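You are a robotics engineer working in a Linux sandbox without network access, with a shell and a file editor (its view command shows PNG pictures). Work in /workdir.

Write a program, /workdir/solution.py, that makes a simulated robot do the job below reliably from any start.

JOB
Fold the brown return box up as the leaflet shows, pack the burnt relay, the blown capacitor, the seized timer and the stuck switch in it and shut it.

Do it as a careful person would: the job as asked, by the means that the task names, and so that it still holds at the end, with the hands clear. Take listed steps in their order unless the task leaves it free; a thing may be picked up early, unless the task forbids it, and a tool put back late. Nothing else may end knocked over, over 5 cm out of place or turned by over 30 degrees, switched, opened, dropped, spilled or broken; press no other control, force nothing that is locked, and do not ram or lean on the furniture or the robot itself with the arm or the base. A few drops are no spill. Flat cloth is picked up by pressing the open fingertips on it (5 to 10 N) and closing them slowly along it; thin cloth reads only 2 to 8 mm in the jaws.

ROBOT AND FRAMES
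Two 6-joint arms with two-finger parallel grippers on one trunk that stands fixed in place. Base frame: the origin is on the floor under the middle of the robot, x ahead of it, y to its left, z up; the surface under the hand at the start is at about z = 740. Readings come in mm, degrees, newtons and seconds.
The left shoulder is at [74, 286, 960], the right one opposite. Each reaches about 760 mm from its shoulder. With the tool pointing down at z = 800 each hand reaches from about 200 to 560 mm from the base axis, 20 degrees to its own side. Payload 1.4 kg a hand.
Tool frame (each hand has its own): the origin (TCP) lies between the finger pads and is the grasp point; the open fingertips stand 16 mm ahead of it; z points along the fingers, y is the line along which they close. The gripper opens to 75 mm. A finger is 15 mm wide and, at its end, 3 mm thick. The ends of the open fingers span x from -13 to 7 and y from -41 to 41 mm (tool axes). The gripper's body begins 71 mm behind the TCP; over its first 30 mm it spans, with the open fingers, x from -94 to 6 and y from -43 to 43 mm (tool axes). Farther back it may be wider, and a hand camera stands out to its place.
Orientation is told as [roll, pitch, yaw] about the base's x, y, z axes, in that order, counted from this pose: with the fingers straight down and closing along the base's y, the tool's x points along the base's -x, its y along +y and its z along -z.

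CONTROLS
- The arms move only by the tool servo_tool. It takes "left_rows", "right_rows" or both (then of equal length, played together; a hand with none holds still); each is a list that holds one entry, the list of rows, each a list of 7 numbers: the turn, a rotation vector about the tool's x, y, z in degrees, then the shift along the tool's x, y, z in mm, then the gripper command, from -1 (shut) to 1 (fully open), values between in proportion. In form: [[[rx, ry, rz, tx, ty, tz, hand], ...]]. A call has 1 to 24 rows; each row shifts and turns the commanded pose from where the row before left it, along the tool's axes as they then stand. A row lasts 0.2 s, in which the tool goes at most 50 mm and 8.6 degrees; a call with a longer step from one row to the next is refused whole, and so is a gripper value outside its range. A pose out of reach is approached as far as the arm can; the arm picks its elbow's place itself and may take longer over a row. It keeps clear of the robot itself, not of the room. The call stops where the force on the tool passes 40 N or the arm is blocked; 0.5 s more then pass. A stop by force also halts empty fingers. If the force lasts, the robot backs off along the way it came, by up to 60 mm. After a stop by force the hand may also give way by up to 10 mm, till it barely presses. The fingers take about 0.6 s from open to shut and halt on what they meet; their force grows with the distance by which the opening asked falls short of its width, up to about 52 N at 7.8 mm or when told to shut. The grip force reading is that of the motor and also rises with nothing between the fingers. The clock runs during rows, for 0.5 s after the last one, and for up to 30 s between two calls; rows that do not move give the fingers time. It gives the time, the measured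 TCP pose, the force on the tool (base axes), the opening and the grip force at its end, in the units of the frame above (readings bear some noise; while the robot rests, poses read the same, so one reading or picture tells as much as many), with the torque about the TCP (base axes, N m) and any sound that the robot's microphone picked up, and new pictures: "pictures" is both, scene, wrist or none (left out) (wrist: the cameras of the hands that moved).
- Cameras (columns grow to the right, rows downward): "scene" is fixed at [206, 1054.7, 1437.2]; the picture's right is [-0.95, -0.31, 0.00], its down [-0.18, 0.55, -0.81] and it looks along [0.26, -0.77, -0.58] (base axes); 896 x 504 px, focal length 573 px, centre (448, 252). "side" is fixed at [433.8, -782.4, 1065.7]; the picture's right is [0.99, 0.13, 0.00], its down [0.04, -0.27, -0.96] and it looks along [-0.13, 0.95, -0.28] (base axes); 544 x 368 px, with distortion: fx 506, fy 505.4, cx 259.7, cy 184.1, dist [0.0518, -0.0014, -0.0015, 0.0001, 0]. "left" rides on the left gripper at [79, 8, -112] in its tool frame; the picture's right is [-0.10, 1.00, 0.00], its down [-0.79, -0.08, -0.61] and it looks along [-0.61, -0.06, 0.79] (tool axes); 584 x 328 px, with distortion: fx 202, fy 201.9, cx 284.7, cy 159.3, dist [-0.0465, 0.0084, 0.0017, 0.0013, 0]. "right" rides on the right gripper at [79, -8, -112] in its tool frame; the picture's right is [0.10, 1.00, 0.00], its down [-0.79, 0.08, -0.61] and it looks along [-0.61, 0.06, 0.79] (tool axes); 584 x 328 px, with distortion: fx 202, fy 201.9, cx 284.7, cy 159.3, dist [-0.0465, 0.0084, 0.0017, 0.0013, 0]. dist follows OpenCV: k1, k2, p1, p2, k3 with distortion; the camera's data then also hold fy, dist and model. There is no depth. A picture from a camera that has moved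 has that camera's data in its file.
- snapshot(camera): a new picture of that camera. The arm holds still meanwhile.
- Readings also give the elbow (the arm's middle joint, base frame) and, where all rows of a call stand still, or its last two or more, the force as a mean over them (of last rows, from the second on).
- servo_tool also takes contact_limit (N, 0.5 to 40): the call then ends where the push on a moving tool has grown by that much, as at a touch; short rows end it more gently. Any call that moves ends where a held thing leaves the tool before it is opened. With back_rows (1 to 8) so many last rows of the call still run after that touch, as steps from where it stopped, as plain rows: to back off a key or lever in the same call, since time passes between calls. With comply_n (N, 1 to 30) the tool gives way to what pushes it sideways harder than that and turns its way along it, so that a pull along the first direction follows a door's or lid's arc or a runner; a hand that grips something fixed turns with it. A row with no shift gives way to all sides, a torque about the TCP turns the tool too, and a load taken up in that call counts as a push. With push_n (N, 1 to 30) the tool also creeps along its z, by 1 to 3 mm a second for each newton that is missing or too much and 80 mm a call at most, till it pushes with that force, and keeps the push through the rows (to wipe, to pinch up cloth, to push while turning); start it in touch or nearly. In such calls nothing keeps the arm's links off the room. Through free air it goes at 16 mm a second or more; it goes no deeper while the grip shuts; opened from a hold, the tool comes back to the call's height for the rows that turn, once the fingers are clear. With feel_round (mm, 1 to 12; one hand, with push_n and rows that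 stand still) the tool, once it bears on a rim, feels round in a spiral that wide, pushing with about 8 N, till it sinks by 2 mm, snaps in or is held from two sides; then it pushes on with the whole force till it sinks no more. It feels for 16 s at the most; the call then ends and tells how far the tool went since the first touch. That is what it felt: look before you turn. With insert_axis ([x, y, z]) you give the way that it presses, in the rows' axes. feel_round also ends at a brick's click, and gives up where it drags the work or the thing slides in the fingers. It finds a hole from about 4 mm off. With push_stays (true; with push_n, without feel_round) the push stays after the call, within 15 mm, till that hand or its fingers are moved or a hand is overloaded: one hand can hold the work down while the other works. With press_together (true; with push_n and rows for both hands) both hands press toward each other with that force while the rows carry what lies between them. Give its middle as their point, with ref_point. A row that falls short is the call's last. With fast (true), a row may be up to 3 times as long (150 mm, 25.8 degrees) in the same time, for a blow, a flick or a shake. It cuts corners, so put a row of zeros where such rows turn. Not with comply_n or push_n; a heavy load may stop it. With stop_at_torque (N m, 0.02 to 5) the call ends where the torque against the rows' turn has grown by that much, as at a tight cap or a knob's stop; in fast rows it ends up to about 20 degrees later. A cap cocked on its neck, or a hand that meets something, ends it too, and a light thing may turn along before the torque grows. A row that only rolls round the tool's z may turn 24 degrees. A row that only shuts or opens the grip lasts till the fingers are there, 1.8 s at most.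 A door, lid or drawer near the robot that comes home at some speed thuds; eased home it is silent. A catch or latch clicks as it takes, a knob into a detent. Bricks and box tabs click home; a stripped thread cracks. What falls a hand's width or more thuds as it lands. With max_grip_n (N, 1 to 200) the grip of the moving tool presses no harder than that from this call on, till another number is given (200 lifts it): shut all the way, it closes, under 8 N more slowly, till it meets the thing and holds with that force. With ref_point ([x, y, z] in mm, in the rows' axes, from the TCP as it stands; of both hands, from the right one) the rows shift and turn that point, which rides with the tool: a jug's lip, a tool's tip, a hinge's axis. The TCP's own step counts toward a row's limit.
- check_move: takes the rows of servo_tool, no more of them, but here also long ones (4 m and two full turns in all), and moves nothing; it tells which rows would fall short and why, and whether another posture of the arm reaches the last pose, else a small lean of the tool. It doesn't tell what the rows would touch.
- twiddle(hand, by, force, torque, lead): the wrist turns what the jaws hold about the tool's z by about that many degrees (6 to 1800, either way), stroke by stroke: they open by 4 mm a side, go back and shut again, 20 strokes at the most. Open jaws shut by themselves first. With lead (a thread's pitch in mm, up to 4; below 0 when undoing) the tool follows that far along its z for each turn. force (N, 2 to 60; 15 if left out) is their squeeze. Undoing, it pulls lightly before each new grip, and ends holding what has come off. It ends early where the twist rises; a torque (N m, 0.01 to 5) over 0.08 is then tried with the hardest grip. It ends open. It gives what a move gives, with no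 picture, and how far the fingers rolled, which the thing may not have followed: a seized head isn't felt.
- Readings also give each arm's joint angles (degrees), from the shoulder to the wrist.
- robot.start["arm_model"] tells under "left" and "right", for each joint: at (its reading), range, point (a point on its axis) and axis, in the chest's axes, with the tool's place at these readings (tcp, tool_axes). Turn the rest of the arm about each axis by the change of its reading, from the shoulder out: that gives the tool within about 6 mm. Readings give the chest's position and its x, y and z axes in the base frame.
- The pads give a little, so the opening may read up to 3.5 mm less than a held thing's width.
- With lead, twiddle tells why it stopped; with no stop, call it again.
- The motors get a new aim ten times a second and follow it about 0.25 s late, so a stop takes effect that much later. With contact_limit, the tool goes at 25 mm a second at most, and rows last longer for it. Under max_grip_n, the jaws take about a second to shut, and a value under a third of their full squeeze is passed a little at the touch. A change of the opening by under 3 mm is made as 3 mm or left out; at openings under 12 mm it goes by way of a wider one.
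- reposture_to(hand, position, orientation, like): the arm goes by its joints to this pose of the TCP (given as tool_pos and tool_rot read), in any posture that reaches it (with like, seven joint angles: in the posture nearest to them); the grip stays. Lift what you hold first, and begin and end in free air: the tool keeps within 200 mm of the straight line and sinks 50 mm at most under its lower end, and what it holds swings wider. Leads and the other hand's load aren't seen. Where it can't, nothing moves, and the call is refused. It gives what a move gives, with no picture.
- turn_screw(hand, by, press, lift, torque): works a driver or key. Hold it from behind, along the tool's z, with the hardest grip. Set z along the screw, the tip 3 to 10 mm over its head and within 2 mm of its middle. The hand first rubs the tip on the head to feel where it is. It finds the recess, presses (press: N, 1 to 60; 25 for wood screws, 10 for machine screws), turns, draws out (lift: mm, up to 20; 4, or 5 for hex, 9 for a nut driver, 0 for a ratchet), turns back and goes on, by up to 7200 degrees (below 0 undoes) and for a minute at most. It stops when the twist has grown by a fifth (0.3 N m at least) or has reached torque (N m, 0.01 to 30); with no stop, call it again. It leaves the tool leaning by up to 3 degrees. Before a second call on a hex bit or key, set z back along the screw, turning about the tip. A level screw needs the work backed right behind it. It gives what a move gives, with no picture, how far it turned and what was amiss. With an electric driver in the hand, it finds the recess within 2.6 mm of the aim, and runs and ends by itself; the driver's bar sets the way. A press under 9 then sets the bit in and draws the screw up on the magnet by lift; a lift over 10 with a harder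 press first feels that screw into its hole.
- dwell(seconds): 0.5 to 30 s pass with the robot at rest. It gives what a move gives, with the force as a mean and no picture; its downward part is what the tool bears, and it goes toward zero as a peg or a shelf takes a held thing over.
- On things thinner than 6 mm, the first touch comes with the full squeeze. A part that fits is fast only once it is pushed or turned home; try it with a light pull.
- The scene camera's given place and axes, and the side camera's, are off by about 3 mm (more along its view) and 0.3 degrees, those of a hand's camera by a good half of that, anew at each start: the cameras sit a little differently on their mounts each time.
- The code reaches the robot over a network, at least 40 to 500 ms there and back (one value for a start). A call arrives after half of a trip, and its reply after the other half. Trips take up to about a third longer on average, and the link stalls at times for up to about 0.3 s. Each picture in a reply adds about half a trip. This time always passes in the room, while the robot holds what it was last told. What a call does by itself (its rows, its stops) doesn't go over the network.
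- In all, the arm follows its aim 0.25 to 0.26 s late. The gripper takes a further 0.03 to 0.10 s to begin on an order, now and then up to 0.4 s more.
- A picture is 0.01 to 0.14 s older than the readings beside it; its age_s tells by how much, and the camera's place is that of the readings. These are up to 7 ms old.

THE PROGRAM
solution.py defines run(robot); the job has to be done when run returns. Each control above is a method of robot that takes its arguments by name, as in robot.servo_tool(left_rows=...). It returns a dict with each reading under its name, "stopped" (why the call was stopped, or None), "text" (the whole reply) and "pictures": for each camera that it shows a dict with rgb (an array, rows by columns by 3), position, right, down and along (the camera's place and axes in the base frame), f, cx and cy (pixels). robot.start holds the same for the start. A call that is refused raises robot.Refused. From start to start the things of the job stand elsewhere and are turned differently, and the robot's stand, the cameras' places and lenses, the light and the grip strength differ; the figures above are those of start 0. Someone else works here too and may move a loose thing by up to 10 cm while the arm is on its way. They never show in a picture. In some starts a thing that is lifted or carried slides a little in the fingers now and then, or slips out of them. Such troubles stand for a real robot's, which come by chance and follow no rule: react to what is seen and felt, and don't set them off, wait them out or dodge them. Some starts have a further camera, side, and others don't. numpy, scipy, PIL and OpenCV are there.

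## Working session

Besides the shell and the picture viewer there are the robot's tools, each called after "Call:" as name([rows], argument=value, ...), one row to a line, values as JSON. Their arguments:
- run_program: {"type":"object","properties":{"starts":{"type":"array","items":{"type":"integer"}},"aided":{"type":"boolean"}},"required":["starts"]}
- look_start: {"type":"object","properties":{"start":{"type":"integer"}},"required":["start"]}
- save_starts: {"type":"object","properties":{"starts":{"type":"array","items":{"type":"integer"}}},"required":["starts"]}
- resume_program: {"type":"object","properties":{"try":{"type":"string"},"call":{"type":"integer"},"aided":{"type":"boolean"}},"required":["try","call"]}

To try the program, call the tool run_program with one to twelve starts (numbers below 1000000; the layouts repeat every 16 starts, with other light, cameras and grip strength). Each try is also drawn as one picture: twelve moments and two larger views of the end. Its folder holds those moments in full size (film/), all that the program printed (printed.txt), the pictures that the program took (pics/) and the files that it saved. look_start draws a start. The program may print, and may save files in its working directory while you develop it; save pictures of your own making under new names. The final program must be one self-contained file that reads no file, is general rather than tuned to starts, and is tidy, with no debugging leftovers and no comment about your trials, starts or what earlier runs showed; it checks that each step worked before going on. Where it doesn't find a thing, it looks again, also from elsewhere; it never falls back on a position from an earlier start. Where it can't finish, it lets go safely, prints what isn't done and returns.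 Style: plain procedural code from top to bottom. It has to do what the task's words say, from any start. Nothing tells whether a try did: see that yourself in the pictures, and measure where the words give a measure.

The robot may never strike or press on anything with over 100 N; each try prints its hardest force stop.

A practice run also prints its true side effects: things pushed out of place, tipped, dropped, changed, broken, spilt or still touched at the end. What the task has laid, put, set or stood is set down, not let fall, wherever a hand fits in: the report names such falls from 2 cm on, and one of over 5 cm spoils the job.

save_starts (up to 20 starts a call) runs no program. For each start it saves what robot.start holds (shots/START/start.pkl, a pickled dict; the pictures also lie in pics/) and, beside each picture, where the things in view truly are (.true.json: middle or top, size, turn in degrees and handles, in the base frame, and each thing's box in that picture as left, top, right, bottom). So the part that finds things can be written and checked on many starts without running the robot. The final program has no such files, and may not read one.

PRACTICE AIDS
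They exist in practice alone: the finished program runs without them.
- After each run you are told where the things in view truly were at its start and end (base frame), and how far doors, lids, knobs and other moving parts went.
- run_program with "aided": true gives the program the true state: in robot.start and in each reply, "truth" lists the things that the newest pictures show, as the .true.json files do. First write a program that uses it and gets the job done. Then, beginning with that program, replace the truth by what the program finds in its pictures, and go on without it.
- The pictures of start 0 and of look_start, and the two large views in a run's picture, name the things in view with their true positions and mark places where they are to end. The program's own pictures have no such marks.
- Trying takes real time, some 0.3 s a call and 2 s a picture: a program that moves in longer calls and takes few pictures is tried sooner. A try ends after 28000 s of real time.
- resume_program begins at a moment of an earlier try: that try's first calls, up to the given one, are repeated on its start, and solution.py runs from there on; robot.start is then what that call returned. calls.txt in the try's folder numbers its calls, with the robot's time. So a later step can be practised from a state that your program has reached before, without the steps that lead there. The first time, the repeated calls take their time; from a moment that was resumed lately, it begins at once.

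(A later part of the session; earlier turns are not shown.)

```bash
cd /workdir; ls; wc -l p/*.py; cat p/e_fold.py
```

```text
build.py
cam.py
e1.py
e2.py
e3.py
e4.py
e5.py
e6.py
ears.py
ed.py
fitv.py
fv.py
gview.py
kin.py
lg
looks72.pkl
mock.py
mock2.py
mont.py
mp.py
o0.txt
o1.txt
p
p_bak_0240
p_bak_0500
p_bak_0730
p_bak_1120
p_bak_1340
p_bak_1400
p_bak_1500
p_bak_2200
p_bak_2350
pics
runs
sh6.py
shots
sim2d.py
sl
solution.py
src
start0
sv.py
t1.py
t10.py
t11.py
t12.py
t13.py
t14.py
t15.py
t16.py
t2.py
t20.py
t21.py
t22.py
t23.py
t24.py
t24b.py
t25.py
t26.py
t27.py
t28.py
t29.py
t3.py
t30.py
t31.py
t32.py
t4.py
t40.py
t41.py
t42.py
t43.py
t44.py
t45.py
t46.py
t47.py
t48.py
t49.py
t5.py
t50.py
t51.py
t52.py
t53.py
t6.py
t7.py
t8.py
t9.py
v
vt.py
x_cap.py
x_lift.py
x_nopack.py
x_sab.py
   357 p/a_arm.py
   245 p/b_see.py
   327 p/c_look.py
   366 p/d_parts.py
   778 p/e_fold.py
   139 p/z_debug.py
  2212 total


# ---------------------------------------------------------------- ways of handling the card

def crease(middle, out, up=UP):
    """A crease by a point of it, the way out along its flat panel, and the way in which that folds."""
    return SimpleNamespace(middle=middle, out=out, up=up, axis=np.cross(out, up), swing=np.eye(3))


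def ray(K, a):
    return K.out * cos(a) + K.up * sin(a)


def arc(K, a, r):
    return K.middle + r * ray(K, a)


def polar(K, point):
    x, y = np.array([K.out, K.up]) @ (point - K.middle)
    return wrap(heading((x, y)) - 90) + 90, np.hypot(x, y)


def poise(hand, u, v, toward, work, lean=26, above=60):
    """Brings a hand over a point that it is to hold down, and the other to its place, axes and opening for work."""
    place = at(u, v, 3)
    R = across(hand, place, toward, lean, toward)
    R = swing_to_reach(hand, toward, [(place + 90 * UP, R), (place + 30 * toward, R)]) @ R
    go_both(**{hand: (place + above * UP, R, 0), OTHER[hand]: work})
    look(hand)
    return at(u, v, 3), R


def take_wall(hand, u, v, R, newtons):
    """Grips a side wall. Gives the tool axes that it is held with."""
    before = S.heading
    go(hand, at(u, v, 28) - 50 * R[:, 2], R, 40)
    look(hand)
    place, R = at(u, v, 28), turn(UP, S.heading - before) @ R
    ahead = lag(hand)
    move(hand, [to(place + ahead - 35 * R[:, 2], R), to(place + ahead)], step=15)
    settle(hand, place)
    if not 0.8 < grip(hand, newtons) < 5 or tip(hand)[2] > place[2] + 10:
        raise Trouble('the %s hand missed the side wall' % hand)
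    return R


def walls_up():
    return [side for side in HANDS[::-1] if fold(side + ' side') > 70]


def slide(station):
    """Draws the box over the table by a side wall."""
    for hand, side, v in product(HANDS[::-1], walls_up(), (0, -35, 35)):
        point, R = np.array([91.5 * SIGN[side], v]), across(hand, at(91.5 * SIGN[side], v), S.U)
        path = sliding_path(point, R, station)
        if all(reaches(hand, place + z * UP, Q) for place, Q in path for z in (0, 60)):
            break
    else:
        raise Trouble('the box is out of reach')
    rest(OTHER[hand])
    path = sliding_path(point, take_wall(hand, *point, R, 30), station)
    ahead = lag(hand) * UP
    move(hand, [to(place + ahead, Q) for place, Q in path[1:]], step=16, swing=5)
    settle(hand, path[-1][0])
    held = opening(hand) > 0.8
    release(hand, 30, 55 * UP)
    believe(np.r_[station[:2], S.fit[2:FOLDS], station[2], S.fit[FOLDS + 1:]])
    if not held:
        raise Trouble('the box slipped from the %s hand' % hand)
    look(hand, 14, 5)


def sliding_path(point, R, station):
    """Places and axes for a hand that holds a point (u, v) of the box while that goes to a station."""
    change = station - box_pose()
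    change[2] = wrap(change[2])
    return [(np.array([*placed(box_pose() + k * change, point), S.origin[2] + 28]), turn(UP, k * change[2]) @ R)
            for k in np.linspace(0, 1, 7)]


def bring(station):
    """Gets the box to a station unless it is there; after trouble, more exactly."""
    for enough in (0.9 if S.attempt and walls_up() else 1.5, 1.5, 1.5):
        if misplaced(box_pose(), station) < enough:
            return
        slide(station) if walls_up() else push_blank()
    raise Trouble('the box would not go into place')


def finger(hand, K, a):
    """Tool axes for pushing a panel over with the shut fingers. They turn with it, so as to bear on its edge."""
    return turn(K.axis, -np.interp(a, [36, 65, 100, 130], [48, 20, -6, 12])) @ K.swing @ across(hand, K.middle, K.out)


def sweeping_start(hand, K, length, pitch=0):
    """Sets the swing that a hand needs all through folding a panel. Gives the place, axes and opening to start at."""
    for swing in sorted(range(-40, 41, 5), key=abs):
        K.swing = turn(S.U, pitch) @ turn(K.out, swing)
        if all(reaches(hand, arc(K, a, length + r), finger(hand, K, a)) for a, r in ((8, 25), (35, 70), (100, 0), (160, 25))):
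            return arc(K, 0, length + 28) + 65 * UP, finger(hand, K, 0), 0
    raise Trouble('the %s hand cannot reach its work' % hand)


def get_under(hand, K, length, depth, height):
    """Feels for the table beside a panel, then slips the shut fingertips under its edge, a little above the table."""
    R, ahead = finger(hand, K, 0), lag(hand) * [1, 1, 0]
    spot = arc(K, 0, length + 22) + ahead
    move(hand, [to(spot + 15 * UP), pressing(hand, spot, R, -3 * UP)], step=14)
    K.middle[2] = tip(hand)[2]
    move(hand, [to(arc(K, 0, length + 22) + ahead + 12 * UP, R), to(arc(K, 0, length + 4) + height * UP),
                to(arc(K, 0, length - depth - 5) + height * UP)], step=12)


def push_round(hand, K, a, r, lever, peak, push):
    """Pushes a panel on round its crease, from the angle a and the radius r. Gives these anew, and the push it took.

    The arm is soft, so it is led ahead of the panel; the holding hand tells how far the card gives way."""
    middle, held, sink = K.middle, tip(OTHER[hand]), 0
    for _ in range(14):
        b = min(a + 30, peak + 4)
        radius = lever if b > 90 else r + np.clip(lever - max(60 - b, 0) / 7 - r, -5.5, 10)
        place, onward = K.middle + radius * (cos(b) * K.out + sin(min(b, 80)) * UP), ray(K, np.clip(b + 90, 126, 173))
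        move(hand, [pressing(hand, place - sink * UP, finger(hand, K, b), push * onward)], step=20)
        push = np.clip(push + 0.11 * (place - tip(hand)) @ onward, 1, 12)
        sink = np.clip(sink + 0.6 * (tip(hand) - place)[2], 0, 6) * (b > 60)
        K.middle = middle + K.out * (K.out @ (tip(OTHER[hand]) - held))
        a, r = polar(K, tip(hand))
        if a > peak - 8 or r > lever + 22:
            break
    return a, r, push


def press_flat(hand, K, lever, push, press):
    """Presses down a panel that leans over. Tells whether it went, as the finger may slide down its face instead."""
    start, R = tip(hand), finger(hand, K, 165)
    move(hand, [pressing(hand, arc(K, b, lever), R, (push + share * (press - push)) * ray(K, b + 92))
                for b, share in ((135, 0.1), (152, 0.3), (165, 1))], step=14)
    return K.out @ (start - tip(hand)) > 5


def sweep(hand, K, length, stands, press):
    """Folds a panel that stands at an angle on round its crease, presses it flat if told to, and lets it come back."""
    push, lever = 3.8 if stands < 40 else 1.5, length - 12 - 3 * (45 < stands < 75)
    peak = np.interp(stands, [58, 70], [122, 108]) if press else np.interp(stands, [20, 35, 49], [103, 122, 115])
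    K.middle[2] += 0.65 * min(S.origin[2] + 1.5 - K.middle[2], 0)
    a, r, push = push_round(hand, K, *polar(K, tip(hand)), lever, peak, push)
    if a > 60 and r > length + 1:
        path = [to(tip(hand) + 45 * UP, finger(hand, K, a))]
    else:
        if press and a > 90:
            for left in (2, 1, 0):
                if press_flat(hand, K, lever, push, press) or not left:
                    break
                K.middle = K.middle - 6 * K.out
                push = push_round(hand, K, 70, lever, lever, 122, 0.8 * push)[2]
            a = 165
        path = [to(arc(K, b, lever), finger(hand, K, a)) for b in np.linspace(a, 0.42 * a, 5)]
        path.append(to(arc(K, 0.42 * a, length + 25)))
    move(hand, path + [to(K.middle + 35 * K.out + 105 * UP)], step=20)


def rock(end):
    """Gives the front wall (end -1) or the back wall (1) its first bend by rocking the tray over that crease."""
    for hand, s in product(HANDS[::-1], (-1, 1)):
        R = turn(S.U, 24 * end) @ across(hand, at(91.5 * s, 35 * end), S.U)
        if all(reaches(hand, *rocked(91.5 * s, end, R, a)) for a in (-8, 0, 58)):
            break
    else:
        raise Trouble('the box is out of reach')
    rest(OTHER[hand])
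    R = take_wall(hand, 91.5 * s, 35 * end, R, 50)
    move(hand, [pressing(hand, *rocked(91.5 * s, end, R, a), -9 * min(1, a / 14) * UP) for a in (14, 28, 42, 55)], step=20)
    move(hand, [to(*rocked(91.5 * s, end, R, a)) for a in (36, 18, 0)], step=20)
    release(hand, 30, -55 * R[:, 2])


def rocked(u, end, R, a):
    T, pivot = turn(S.U, -a * end), at(0, 81.6 * end)
    return pivot + T @ (at(u, 35 * end, 28) - pivot), T @ R


# ---------------------------------------------------------------- the sides and their ears

def edge_axes(hand, K, lean, corner):
    """Tool axes for lifting the blank's far edge; with corner, that end of the fingertip is lowest and leads."""
    R, end = across(hand, arc(K, 0, 212), K.out, lean), S.V * np.sign(corner)
    return turn(np.cross(UP, end), abs(corner)) @ turn(np.cross(K.out, end), abs(corner)) @ R if corner else R


def lift_edge(hand, K, R, push):
    """Lifts the flat blank by its edge, which clings to a finger's pad. Tells whether that held."""
    ref = pad(R, K.out, 70)
    spot = arc(K, 0, 247) + lag(hand) * [1, 1, 0]
    move(hand, [to(spot + 18 * UP, R), pressing(hand, spot, R, -4 * UP, ref)], ref, step=14)
    K.middle[2] = tip(hand, ref)[2]
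    move(hand, [pressing(hand, arc(K, 0, 232), R, -n * K.out - 5 * UP, ref) for n in (3, push)], ref, step=10)
    r, path = polar(K, tip(hand, ref))[1], []
    for a in (0, 3, 6, 10, 16, 25, 35, 45, 56, 42, 28):
        Q = turn(K.axis, np.interp(a, [0, 35, 56], [0, 24.5, 31])) @ R
        Q = swing_to_reach(hand, Q[:, 1], [(arc(K, a, r - 40), Q)], ref, 70) @ Q
        path.append(pressing(hand, arc(K, a, r), Q, ray(K, a + 90) - push * ray(K, a), ref))
    for part in (path[:6], path[6:9]):
        move(hand, part, ref, step=20)
        if polar(K, tip(hand, ref))[1] < r - 4.5 * push:
            move(hand, [to(arc(K, 25, r + 30), R), to(arc(K, 0, 250) + 50 * UP)], ref)
            return False
    move(hand, path[9:] + [to(arc(K, 27, r + 22), R), to(arc(K, 22, r + 50))], ref)
    return True


def bend_side(side):
    """Gives a side wall its first bend: one hand holds it down, the other tilts the rest of the blank up."""
    s, hand, name = SIGN[side], OTHER[side], side + ' side'
    bring(FLAT_STATION)
    inward = -s * S.U
    R = across(hand, at(-120 * s, 0), inward, 5)
    pin(side, *poise(side, 116 * s, 20, inward, (at(-120 * s, 0, 60), R, 70), 35, 45), 20, 3 * inward)
    look(hand)
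    K = crease(at(91.5 * s, 0), -s * S.U)
    for lean, corner, push in ((5, 7, 6), (5, -7, 6), (16, 0, 6), (10, 7, 9), (10, -7, 9)):
        if lift_edge(hand, K, edge_axes(hand, K, lean, s * corner), push):
            break
    unpin(side)
    expect(name, 16)
    look(side, 14, 4, [(name, 0, 36)] + [(hand + ' side', 0, 50)] * creased(hand + ' side'))
    if fold(name) < 6:
        raise Trouble('the %s did not bend' % name)


def raise_side(side):
    """Folds a side wall far over, so that it springs back to upright."""
    s, holder, name = SIGN[side], OTHER[side], side + ' side'
    bring(FLAT_STATION)
    for press, enough in ((31, 86.5), (33, 86), (35, 85.5), (35, 84.5), (35, 80)):
        K = crease(at(91.5 * s, 0, 1.5), s * S.U)
        pin(holder, *poise(holder, -40 * s, 0, K.out, sweeping_start(side, K, 49)), 22, 4 * K.out)
        look(side)
        K.middle = at(91.5 * s, 0, 1.5)
        get_under(side, K, 49, 10, 3)
        sweep(side, K, 49, fold(name), press)
        unpin(holder)
        expect(name, 86)
        for end in ('front', 'back'):
            expect('%s %s ear' % (side, end), -25)
        go(holder, at(25 * s, -20, 105), upright(S.heading))
        look(holder, unsure=[(name, 0, 112), (side + ' front ear', -60, 10), (side + ' back ear', -60, 10)])
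        if fold(name) > enough:
            return
    raise Trouble('the %s does not stand' % name)


def ear_crease(side, end):
    s = SIGN[side]
    K = crease(at(91.5 * s, 78.3 * end, 28), end * S.V, -s * S.U)
    K.swing = swing_to_reach(side, S.U, [(arc(K, a, 42) + 52 * UP, ear_axes(K, a)) for a in (-30, 0, 50)])
    return K


def ear_axes(K, a):
    return turn(K.axis, a) @ K.swing @ upright(S.heading)


def swing_ear(hand, K, start):
    """Grips an ear and turns it inward."""
    R, ahead = ear_axes(K, max(start, -30)), lag(hand)
    move(hand, [to(arc(K, start, 38) + ahead + 35 * UP, R, 50), to(arc(K, start, 38) + ahead)], step=15)
    if 0.8 < grip(hand, 25) < 5:
        move(hand, [pressing(hand, arc(K, a, 38), ear_axes(K, a), 1.5 * ray(K, a + 90))
                    for a in np.linspace(max(start, -30), 68, 8)[1:]], step=12)
    release(hand, 30, 45 * UP)


def pinch_ear(hand, K, start, lead):
    """Pushes an ear on round with one finger, and pinches it flat against its side wall.

    The finger widens upward, so it meets the ear by lead nearer to the crease than its tip is."""
    R = ear_axes(K, 0)
    ref = pad(R, K.up, 60)
    path = [pressing(hand, arc(K, a, np.interp(a, [start, 70], [50 - lead, 35])) + lead * K.out - 2 * UP, R,
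                     (a > start) * 1.5 * ray(K, a + 90), ref) for a in np.linspace(start, 130, 7)]
    move(hand, [to(path[0][0] + 45 * UP, R, 60)], ref, step=30)
    move(hand, path, ref, step=14)
    flat = K.middle - 31 * K.out + 2 * K.up - 3 * UP
    move(hand, [to(flat + lag(hand) * [0.5, 0.5, 0], R, 0, 5), to(None, rows=2)], max_grip_n=30)
    away = flat + 8 * K.up + (42 + lead) * K.out
    move(hand, [to(flat + 8 * K.up + 6 * K.out, R, 50, 3), to(away), to(away + 50 * UP)], step=18)


def fold_ear(side, end):
    s, holder, name = SIGN[side], OTHER[side], side + (' back ear' if end > 0 else ' front ear')
    bring(FLAT_STATION)
    K = ear_crease(side, end)
    work = arc(K, fold(name), 38) + 48 * UP, ear_axes(K, np.clip(fold(name), -30, 0)), 50
    pin(holder, *poise(holder, -42 * s, -25 * end, s * S.U, work))
    look(side, unsure=[(name, -60, 100)])
    for _ in range(3):
        if fold(name) < 10:
            swing_ear(side, ear_crease(side, end), np.interp(fold(name), [-50, -40, 10], [-48, -40, -15]))
            expect(name, 30)
        elif fold(name) < 80:
            pinch_ear(side, ear_crease(side, end), fold(name) - (35 if end > 0 else 50), 7 if end > 0 else 23)
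            expect(name, 88)
        else:
            break
        look(side, unsure=[(name, -60, 100)])
    unpin(holder)
    if fold(name) < 80:
        raise Trouble('the %s does not stay in' % name)


# ---------------------------------------------------------------- the front wall
< truncated lines 413-557 >
...t stand' % side)


def fold_flap():
    """Folds the flap only so far that it stays springy and will hold the lid shut."""
    for enough in (48, 44, 37):
        bring(MAIN_STATION)
        fold_on_lid('left', 'flap', 0, 283.7, S.V, 40, 0, 0)
        if fold('flap') > enough:
            return
    raise Trouble('the flap did not fold')


def behind_lid(wall, lid, r, off):
    """The point off the lid's outer face, r from its crease, with the back wall and the lid at these angles."""
    return on_panel('lid', 0, 130.4 + r, -off, {'back wall': wall, 'lid': lid})


def raise_back():
    bring(MAIN_STATION)
    R = across('left', at(0, 200), S.V, 50)
    pin('right', *poise('right', 0, 5, S.V, (at(0, 350, 90), R, 0), 18, 75))
    look('left', unsure=[('back wall', 0, 56)])
    wall, lid = fold('back wall'), fold('lid')
    under = behind_lid(wall, lid, 125, 18)
    under[2] = max(under[2], TABLE + 3)
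    move('left', [to(under + 70 * S.V), to(under)], step=20)
    move('left', [to(behind_lid(wall + (90 - wall) * k, lid, 120, 12 - 9 * k)) for k in (0.2, 0.4, 0.6, 0.8, 1)]
         + [to(behind_lid(90, *point)) for point in ((lid, 120, 25), (0, 25, 25), (0, 20, 3), (0, 20, -18))], step=20)
    move('left', [to(at(0, 150, 80)), to(at(0, 280, 90))])
    unpin('right')
    expect('back wall', 30)
    expect('lid', 3)
    look('right', 14, 4, [('back wall', 10, 70), ('lid', 0, 36)])
    if fold('back wall') < 21:
        raise Trouble('the back wall did not come up')


# ---------------------------------------------------------------- packing and shutting

SLOTS = ((38, 32), (-38, 32), (38, -27), (-38, -27))
LID_FOLDS = ('back wall', 'lid', 'flap')


def in_tray(place):
    return np.all(np.abs(in_box(place)[:2]) < (90, 80))


def parts_in_box():
    """Where in the box the right hand's camera sees parts, from the place that shows most of them."""
    most = []
    for u, v, z, yaw in ((-10, -15, 95, 0), (20, -35, 110, 25), (-40, 10, 105, -20)):
        if len(most) < len(PARTS):
            go('right', at(u, v, z), upright(yaw, 5), 75)
            view = look('right')
            seen = parts_near(righted(view, S.fit[3:6]), S.origin, 100, PART_TOP + 3)
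            most = max(most, [in_box(part.place) for part in seen if in_tray(part.place)], key=len)
    return most


def pack_part(part):
    slot = max(SLOTS, key=lambda slot: min(apart(np.array([*slot, 0]), S.packed), 50))
    goal = at(*slot, 3)
    taken = take_part(part, [(goal, S.heading - 90, 25)], S.spots)
    if not taken:
        S.spots.append(part.place)
    elif taken[1] is not goal:
        if put_down(*taken, 65):
            S.spots.append(taken[1])
    elif carry(taken[0], at(*slot, S.level + 68), taken[2], S.level + 68):
        look(taken[0])
        if put_down(taken[0], at(*slot, 3), taken[2], 0):
            S.packed.append(np.array([*slot, 0]))


def pack():
    bring(MAIN_STATION)
    rest('left')
    S.spots, S.parked, S.surveys = sorted(S.parked or S.spots, key=lambda spot: spot[0]), [], 0
    for _ in range(24):
        if not S.spots or len(S.packed) >= len(PARTS) and not S.surveys:
            if len(parts_in_box()) >= len(PARTS) or len(S.packed) >= len(PARTS) and S.surveys:
                return
            S.spots = [spot for spot in survey() if not in_tray(spot)]
            continue
        spot = S.spots.pop()
        seen = [part for part in inspect(spot) if not in_tray(part.place)]
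        if seen and not (in_tray(spot) and apart(seen[0].place, S.spots) < 30):
            S.spots = [spot for spot in S.spots if apart(spot, [seen[0].place]) > 30]
            if len(S.packed) >= len(PARTS):
                S.packed = parts_in_box()
            pack_part(seen[0])
        elif in_tray(spot):
            S.packed.append(in_box(spot))
    raise Trouble('only %d of the parts are in the box' % len(S.packed))


def move_both(left, right, step, **options):
    """Moves the end of the left hand's lower finger, its jaws wide open, and the middle of the right hand's tips."""
    low = pad(S.command['left'][1], S.V, 75)
    play({'left': spread('left', left, low, step, 8), 'right': spread('right', right, TIP, step, 8)}, **options)


def backing(place, lean, push=0, down=0, rows=0):
    """A waypoint with the left hand's lower fingertip at a place behind the box, pushing forward and down."""
    L = facing('left', lean)
    return pressing('left', place, L, -push * S.V - down * UP, pad(L, S.V, 75), 75, rows)


def tucking(place, lean, gap, push=0, down=0, rows=0, side=1):
    """A waypoint with the right hand's upper (side 1) or lower fingertip at a place, pushing back and down."""
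    R = facing('right', lean)
    return pressing('right', place - R @ (pad(R, side * S.V, gap) - TIP), R, push * S.V - down * UP, TIP, gap, rows)


def facing(hand, lean):
    """Tool axes with the tips swung toward the box and outward, set right by the turn that the hand was seen to be off."""
    R = across(hand, S.origin, -SIGN[hand] * S.V, lean)
    return Rotation.from_rotvec(np.radians(S.askew[hand])).as_matrix() @ turn(R[:, 1], -23) @ R


def finger_end(hand, side):
    return tip(hand, pad(read_pose(hand)[1], side, opening(hand)))


def stand_back():
    """The left hand's open jaws stand the back wall up against the tray, which the right hand stops.

    Gives the place where the lower finger bears on that wall."""
    R = across('right', at(0, -80), -S.V, 45)
    go_both((at(0, 350, 55), facing('left', 54), 75), (at(0, -140, 75), R, 0))
    look('right', unsure=[('back wall', 10, 90), ('lid', -12, 80)] + [('flap', 0, 76)] * bool(S.attempt))
    stop = at(0, -86, 28) + lag('right')
    look('left')
    move_both([backing(at(0, 285, 14), 54)], [to(stop - 25 * S.V), to(stop)], 15)
    move_both([backing(at(0, v, z), 54, push, down) for v, z, push, down in ((160, 30, 2, 0), (110, 35, 3, 1), (83, 35, 7, 1))],
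              [pressing('right', stop, R, 4 * S.V, rows=10)], 14)
    back = np.minimum(finger_end('left', S.V), [np.inf, np.inf, S.origin[2] + 37])
    move_both([backing(back, 41, 5, 2, 4)], [to(None)], 14)
    move_both([backing(back, 41, 1.5, 2.5, 3)], [to(stop, R, rows=3), to(stop - 50 * S.V + 20 * UP)], 25)
    expect('back wall', 90)
    return back


def lid_tilt():
    """How far the lid leans over the tray from upright."""
    return fold('back wall') + fold('lid') - 90


def tip_lid(back, lean, flap_unsure):
    """Leans the left hand till its upper finger holds the lid at the angle for tucking the flap. Gives that lean."""
    R = across('right', S.origin, -S.V, 65)
    for _ in range(5):
        move_both([backing(back, lean, 1.5, 2.5, 3)], [to(at(-30, -140, 70), turn(R[:, 1], -10) @ R, 75)], 25)
        expect('back wall', 89)
        expect('lid', 66)
        look('right', unsure=[('lid', 38, 84), ('back wall', 82, 90)] + [('flap', 0, 76)] * flap_unsure)
        if abs(lid_tilt() - 65) < 4:
            return lean
        lean += np.clip(lid_tilt() - 65, -9, 9)
    raise Trouble('the lid would not lean over')


def curl_flap(back, lean):
    """Folds a flap that stands out too straight, by pushing on its edge with the flank of the shut fingers."""
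    R, edge = across('right', at(0, -80), -S.V, 0), on_panel('flap', 0, 324)
    start, end = edge - 28 * S.V - 24 * UP, on_panel('flap', 0, 324, -4, {'flap': 100}) - 8 * UP
    move('right', [to(start - 20 * S.V, R, 0), to(start)], step=20)
    for share, push in ((0.4, 2), (0.7, 6), (0.9, 9), (0.3, 0)):
        move_both([backing(back, lean, max(push, 1.5), 2.5, 3)],
                  [pressing('right', start + share * (end - start), R, push * (S.V - 0.15 * UP), rows=3)], 12)
    move('right', [to(start - 20 * S.V)])
    expect('flap', 52)


def tuck_flap(back, lean):
    """The right hand's upper finger folds the flap in till its lower one meets the front wall, then lowers it behind that."""
    lid, ahead = lid_tilt(), lag('right')
    touch = on_panel('flap', 0, 283.7 + 28, -1.5)
    move('right', [tucking(touch + ahead + share * (14 * UP - 12 * S.V), 75, 60) for share in (2, 0)], step=12)
    for share, push in ((0.3, 1.5), (0.6, 3), (0.85, 6), (1, 11)):
        folds = {name: fold(name) + share * (end - fold(name)) for name, end in zip(LID_FOLDS, (90, 67, 102))}
        place = on_panel('flap', 0, 283.7 + 28, -1.5, folds)
        move_both([backing(back, lean, max(push, 2), 2.5, 3)], [tucking(place, 75, 60, push, 0.7, 3)], 12)
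    if not flap_is_folded():
        move_both([backing(back, lean, 1.5, 2.5, 4)], [tucking(touch - 30 * S.V, 75, 60, rows=4)], 15)
        raise Trouble('the finger slid off the flap')
    lower = finger_end('right', -S.V)
    for angle, height in ((71, 75), (75, 65), (80, 57)):
        span = 15.5, max(height - in_box(finger_end('right', -S.V))[2], 16)
        jaws = heading(span), np.hypot(*span)
        move_both([backing(back, lean + lid - angle, 10, 2.5, 3)], [tucking(lower, *jaws, 10, 1.5, 3, -1)], 12)
    upper = finger_end('right', S.V)
    move_both([backing(back, lean + lid - 86, 3, 4, 4)], [tucking(upper, *jaws, 1.5, 1, 4)], 15)
    move_both([backing(back, lean + lid - 91, 2, 6, 4)],
              [tucking(upper - 25 * S.V + 3 * UP, *jaws, rows=4), to(upper - 45 * S.V + 50 * UP)], 15)
    believe(np.r_[at(0, np.clip(in_box(lower)[1] + 78, -15, 15)), S.fit[3:]])


def flap_is_folded():
    """Whether the flap's outer face shows just above the upper finger, which may slide over it or into the dark below."""
    view = take_view('right')
    nearer = S.U * np.sign(S.U @ (view.position - tip('right')))
    strip = finger_end('right', S.V) + 5 * UP + np.outer(np.arange(12, 42, 2), nearer)
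    return np.median(sample(view, view.card * (view.colour.mean(2) > 0.2), strip[None])) > 0.6


def lid_is_shut():
    """Whether a picture from the front shows the lid shut rather than in one of the ways that it springs open."""
    go('right', *tucking(at(0, -190, 120), 55, 75)[:3], clear=0)
    go_by('right')
    view, before, fits = take_view('right'), S.fit.copy(), []
    for angles in ((90, 90, 90), (88, 64, 30), (65, 54, 50), (52, 53, 55), (50, 42, 55), (52, 50, 12)):
        for name, angle in zip(LID_FOLDS, angles):
            expect(name, angle)
        unsure = [(name, fold(name) - 10, fold(name) + 4) for name in ('lid', 'back wall', 'flap')]
        fits.append(fit_view(view, 14, 4, unsure))
    believe(before)
    fit = max(fits, key=lambda fit: merit(view, fit))
    if believable(view, fit, 0.75):
        adopt(fit, unsure)
    return believable(view, fit, 0.75) and lid_tilt() > 82


def press_rim():
    """Presses the lid home at its front rim, while the left hand lets go of it."""
    R, rim = across('right', at(0, -65), S.V), at(0, -65, 52)
    go('right', rim + 45 * UP, R, 24, clear=0)
    ahead = lag('right') * [1, 1, 0]
    move('right', [to(rim + ahead), pressing('right', rim + ahead, R, -10 * UP)], step=8)
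    back = finger_end('left', S.V)
    move_both([backing(back + 5 * S.V + 5 * UP, 20), backing(back + 40 * S.V + 70 * UP, 30)], [to(None)], 15)
    move('right', [to(rim + ahead, R), to(rim + 20 * UP, rows=3), to(rim + 60 * UP - 30 * S.V)], step=15)
    rest('left')


def shut_lid():
    if S.attempt and misplaced(box_pose(), MAIN_STATION) < 4 and lid_is_shut():
        return
    if misplaced(box_pose(), MAIN_STATION) > (2 if S.attempt else 4):
        bring(MAIN_STATION)
    back = stand_back()
    lean = tip_lid(back, 41, bool(S.attempt))
    for least in (52 if S.attempt else 45, 40):
        if fold('flap') < least:
            curl_flap(back, lean)
            lean = tip_lid(back, lean, True)
    tuck_flap(back, lean)
    press_rim()
    if not lid_is_shut():
        raise Trouble('the lid does not stay shut')


# ---------------------------------------------------------------- the job

STEPS = [('find the box', first_look), ('clear the table', clear_table),
         ('bend the left side', bend_side, 'left'), ('bend the right side', bend_side, 'right'),
         ('raise the left side', raise_side, 'left'), ('raise the right side', raise_side, 'right'),
         ('fold in the right front ear', fold_ear, 'right', -1), ('fold in the left front ear', fold_ear, 'left', -1),
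         ('fold in the right back ear', fold_ear, 'right', 1), ('fold in the left back ear', fold_ear, 'left', 1),
         ('fold the front wall', fold_front), ('bend the back wall', bend_back),
         ('fold the right wing', fold_wing, 'right'), ('fold the left wing', fold_wing, 'left'),
         ('fold the flap', fold_flap), ('raise the back wall', raise_back),
         ('pack the parts', pack), ('shut the lid', shut_lid)]
ATTEMPTS = 5


def begin(robot):
    S.robot, S.reply = robot, robot.start
    S.command = {hand: read_pose(hand) for hand in HANDS}
    S.gap = {hand: opening(hand) for hand in HANDS}
    S.twist, S.pinned, S.carrying, S.changed = dict.fromkeys(HANDS, 0), {}, None, []
    S.camera, S.compared, S.offset = 'scene', set(), {camera: np.zeros(3) for camera in ('scene', *HANDS)}
    S.creased, S.askew = np.zeros(len(PANELS), bool), dict.fromkeys(HANDS, np.zeros(3))
    S.spots, S.parked, S.packed, S.missed, S.surveys, S.clicks = [], [], [], [], 0, 0
    S.whites = {camera: [] for camera in S.offset}
    S.first_views = [make_view(camera, robot.start['pictures'][camera]) for camera in ('scene', *HANDS)]
    believe(np.r_[430, 130, TABLE, np.zeros(3 + len(PANELS))])


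def let_go():
    """Sets down what is carried, and draws both hands back from the box."""
    if S.carrying:
        S.spots.append(S.carrying[1])
        put_down(*S.carrying, 68)
    for hand in sorted(HANDS, key=lambda hand: hand in S.pinned):
        if hand in S.pinned:
            unpin(hand)
        elif tip(hand)[2] < TABLE + 85:
            move(hand, [to(tip(hand), read_pose(hand)[1])])
            release(hand, np.clip(opening(hand) + 12, 25, 75), -70 * read_pose(hand)[1][:, 2])
            if fold('back wall') > 80:      # the lid springs open
                expect('back wall', 51)
                expect('lid', 45)


def carry_out(what, step, *arguments):
    """Does a step, and starts it anew after trouble. Tells whether it got done."""
    S.changed, S.former, S.margin = [], S.fit.copy(), 10
    for S.attempt in range(ATTEMPTS):
        try:
            if S.attempt:
                let_go()
                find_again()
            step(*arguments)
            return True
        except (Trouble, S.robot.Refused) as trouble:
            print('Trouble when trying to %s: %s.' % (what, trouble))
    return False


def run(robot):
    begin(robot)
    todo = list(STEPS)
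    while todo and carry_out(*todo[0]):
        todo.pop(0)
    try:
        let_go()
        for hand in HANDS:
            rest(hand)
    except (Trouble, robot.Refused) as trouble:
        print('The hands could not be drawn back: %s.' % trouble)
    print('Not done: %s.' % ', '.join(step[0] for step in todo) if todo else 'The box is folded, packed and shut.')
```

```bash
cd /workdir; sed -n 410,560p p/e_fold.py
```

```text
# ---------------------------------------------------------------- the lid

def bend_back():
    """Bends the back wall a little, so that the lid floats over the table."""
    bring(MAIN_STATION)
    rock(1)
    expect('back wall', 16)
    expect('lid', 1)
    go('right', at(0, 20, 110), upright(S.heading), 75)
    look('right', 14, 4, [('back wall', 0, 36)] + [(side + ' back ear', 60, 100) for side in HANDS])
    if fold('back wall') < 8:
        for side in HANDS:
            if fold(side + ' back ear') < 84:
                fold_ear(side, 1)
        raise Trouble('the back wall did not bend')


def fold_on_lid(hand, name, u, v, out, length, press, pitch):
    """Gets under a panel of the floating lid, holds the lid down with the other hand and folds the panel."""
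    holder = OTHER[hand]
    K = crease(at(u, v, 1.5), out)
    held = poise(holder, -u / 6, 192, out, sweeping_start(hand, K, length, pitch), above=85)
    look(hand)
    K.middle = at(u, v, 1.5)
    get_under(hand, K, length, 20, 8)
    move(hand, [pressing(hand, arc(K, 0, length - 21) + lag(hand) * [1, 1, 0], finger(hand, K, 0), -7 * UP - 1.5 * out)], step=12)
    pin(holder, *held, 22, 4 * out)
    if press:       # the softer the wrist has shown itself at the table, the farther it trails its reading
        K.middle -= out * np.clip(3 + 0.5 * in_box(K.middle)[2], 0, 7)
    sweep(hand, K, length, fold(name), press)
    unpin(holder)
    expect(name, 90 if press else 50)
    if press:
        place, R = at(0, 160, 105), across(holder, S.origin, out, 12, out)
        go(holder, place, swing_to_reach(holder, out, [(place, R)]) @ R)
    look(holder if press else hand, 10, 3, [(name, 0, 112), ('back wall', 0, 36)])


def fold_wing(side):
    for _ in range(3):
        bring(WING_STATIONS[side])
        fold_on_lid(side, side + ' wing', 86.7 * SIGN[side], 220, SIGN[side] * S.U, 42, 15, 18)
        if fold(side + ' wing') > 85:
            return
    if fold(side + ' wing') < 78:
        raise Trouble('the %s wing does not stand' % side)


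def fold_flap():
    """Folds the flap only so far that it stays springy and will hold the lid shut."""
    for enough in (48, 44, 37):
        bring(MAIN_STATION)
        fold_on_lid('left', 'flap', 0, 283.7, S.V, 40, 0, 0)
        if fold('flap') > enough:
            return
    raise Trouble('the flap did not fold')


def behind_lid(wall, lid, r, off):
    """The point off the lid's outer face, r from its crease, with the back wall and the lid at these angles."""
    return on_panel('lid', 0, 130.4 + r, -off, {'back wall': wall, 'lid': lid})


def raise_back():
    bring(MAIN_STATION)
    R = across('left', at(0, 200), S.V, 50)
    pin('right', *poise('right', 0, 5, S.V, (at(0, 350, 90), R, 0), 18, 75))
    look('left', unsure=[('back wall', 0, 56)])
    wall, lid = fold('back wall'), fold('lid')
    under = behind_lid(wall, lid, 125, 18)
    under[2] = max(under[2], TABLE + 3)
    move('left', [to(under + 70 * S.V), to(under)], step=20)
    move('left', [to(behind_lid(wall + (90 - wall) * k, lid, 120, 12 - 9 * k)) for k in (0.2, 0.4, 0.6, 0.8, 1)]
         + [to(behind_lid(90, *point)) for point in ((lid, 120, 25), (0, 25, 25), (0, 20, 3), (0, 20, -18))], step=20)
    move('left', [to(at(0, 150, 80)), to(at(0, 280, 90))])
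    unpin('right')
    expect('back wall', 30)
    expect('lid', 3)
    look('right', 14, 4, [('back wall', 10, 70), ('lid', 0, 36)])
    if fold('back wall') < 21:
        raise Trouble('the back wall did not come up')


# ---------------------------------------------------------------- packing and shutting

SLOTS = ((38, 32), (-38, 32), (38, -27), (-38, -27))
LID_FOLDS = ('back wall', 'lid', 'flap')


def in_tray(place):
    return np.all(np.abs(in_box(place)[:2]) < (90, 80))


def parts_in_box():
    """Where in the box the right hand's camera sees parts, from the place that shows most of them."""
    most = []
    for u, v, z, yaw in ((-10, -15, 95, 0), (20, -35, 110, 25), (-40, 10, 105, -20)):
        if len(most) < len(PARTS):
            go('right', at(u, v, z), upright(yaw, 5), 75)
            view = look('right')
            seen = parts_near(righted(view, S.fit[3:6]), S.origin, 100, PART_TOP + 3)
            most = max(most, [in_box(part.place) for part in seen if in_tray(part.place)], key=len)
    return most


def pack_part(part):
    slot = max(SLOTS, key=lambda slot: min(apart(np.array([*slot, 0]), S.packed), 50))
    goal = at(*slot, 3)
    taken = take_part(part, [(goal, S.heading - 90, 25)], S.spots)
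    if not taken:
        S.spots.append(part.place)
    elif taken[1] is not goal:
        if put_down(*taken, 65):
            S.spots.append(taken[1])
    elif carry(taken[0], at(*slot, S.level + 68), taken[2], S.level + 68):
        look(taken[0])
        if put_down(taken[0], at(*slot, 3), taken[2], 0):
            S.packed.append(np.array([*slot, 0]))


def pack():
    bring(MAIN_STATION)
    rest('left')
    S.spots, S.parked, S.surveys = sorted(S.parked or S.spots, key=lambda spot: spot[0]), [], 0
    for _ in range(24):
        if not S.spots or len(S.packed) >= len(PARTS) and not S.surveys:
            if len(parts_in_box()) >= len(PARTS) or len(S.packed) >= len(PARTS) and S.surveys:
                return
            S.spots = [spot for spot in survey() if not in_tray(spot)]
            continue
        spot = S.spots.pop()
        seen = [part for part in inspect(spot) if not in_tray(part.place)]
        if seen and not (in_tray(spot) and apart(seen[0].place, S.spots) < 30):
            S.spots = [spot for spot in S.spots if apart(spot, [seen[0].place]) > 30]
            if len(S.packed) >= len(PARTS):
                S.packed = parts_in_box()
            pack_part(seen[0])
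        elif in_tray(spot):
            S.packed.append(in_box(spot))
    raise Trouble('only %d of the parts are in the box' % len(S.packed))


def move_both(left, right, step, **options):
    """Moves the end of the left hand's lower finger, its jaws wide open, and the middle of the right hand's tips."""
    low = pad(S.command['left'][1], S.V, 75)
    play({'left': spread('left', left, low, step, 8), 'right': spread('right', right, TIP, step, 8)}, **options)


def backing(place, lean, push=0, down=0, rows=0):
    """A waypoint with the left hand's lower fingertip at a place behind the box, pushing forward and down."""
```

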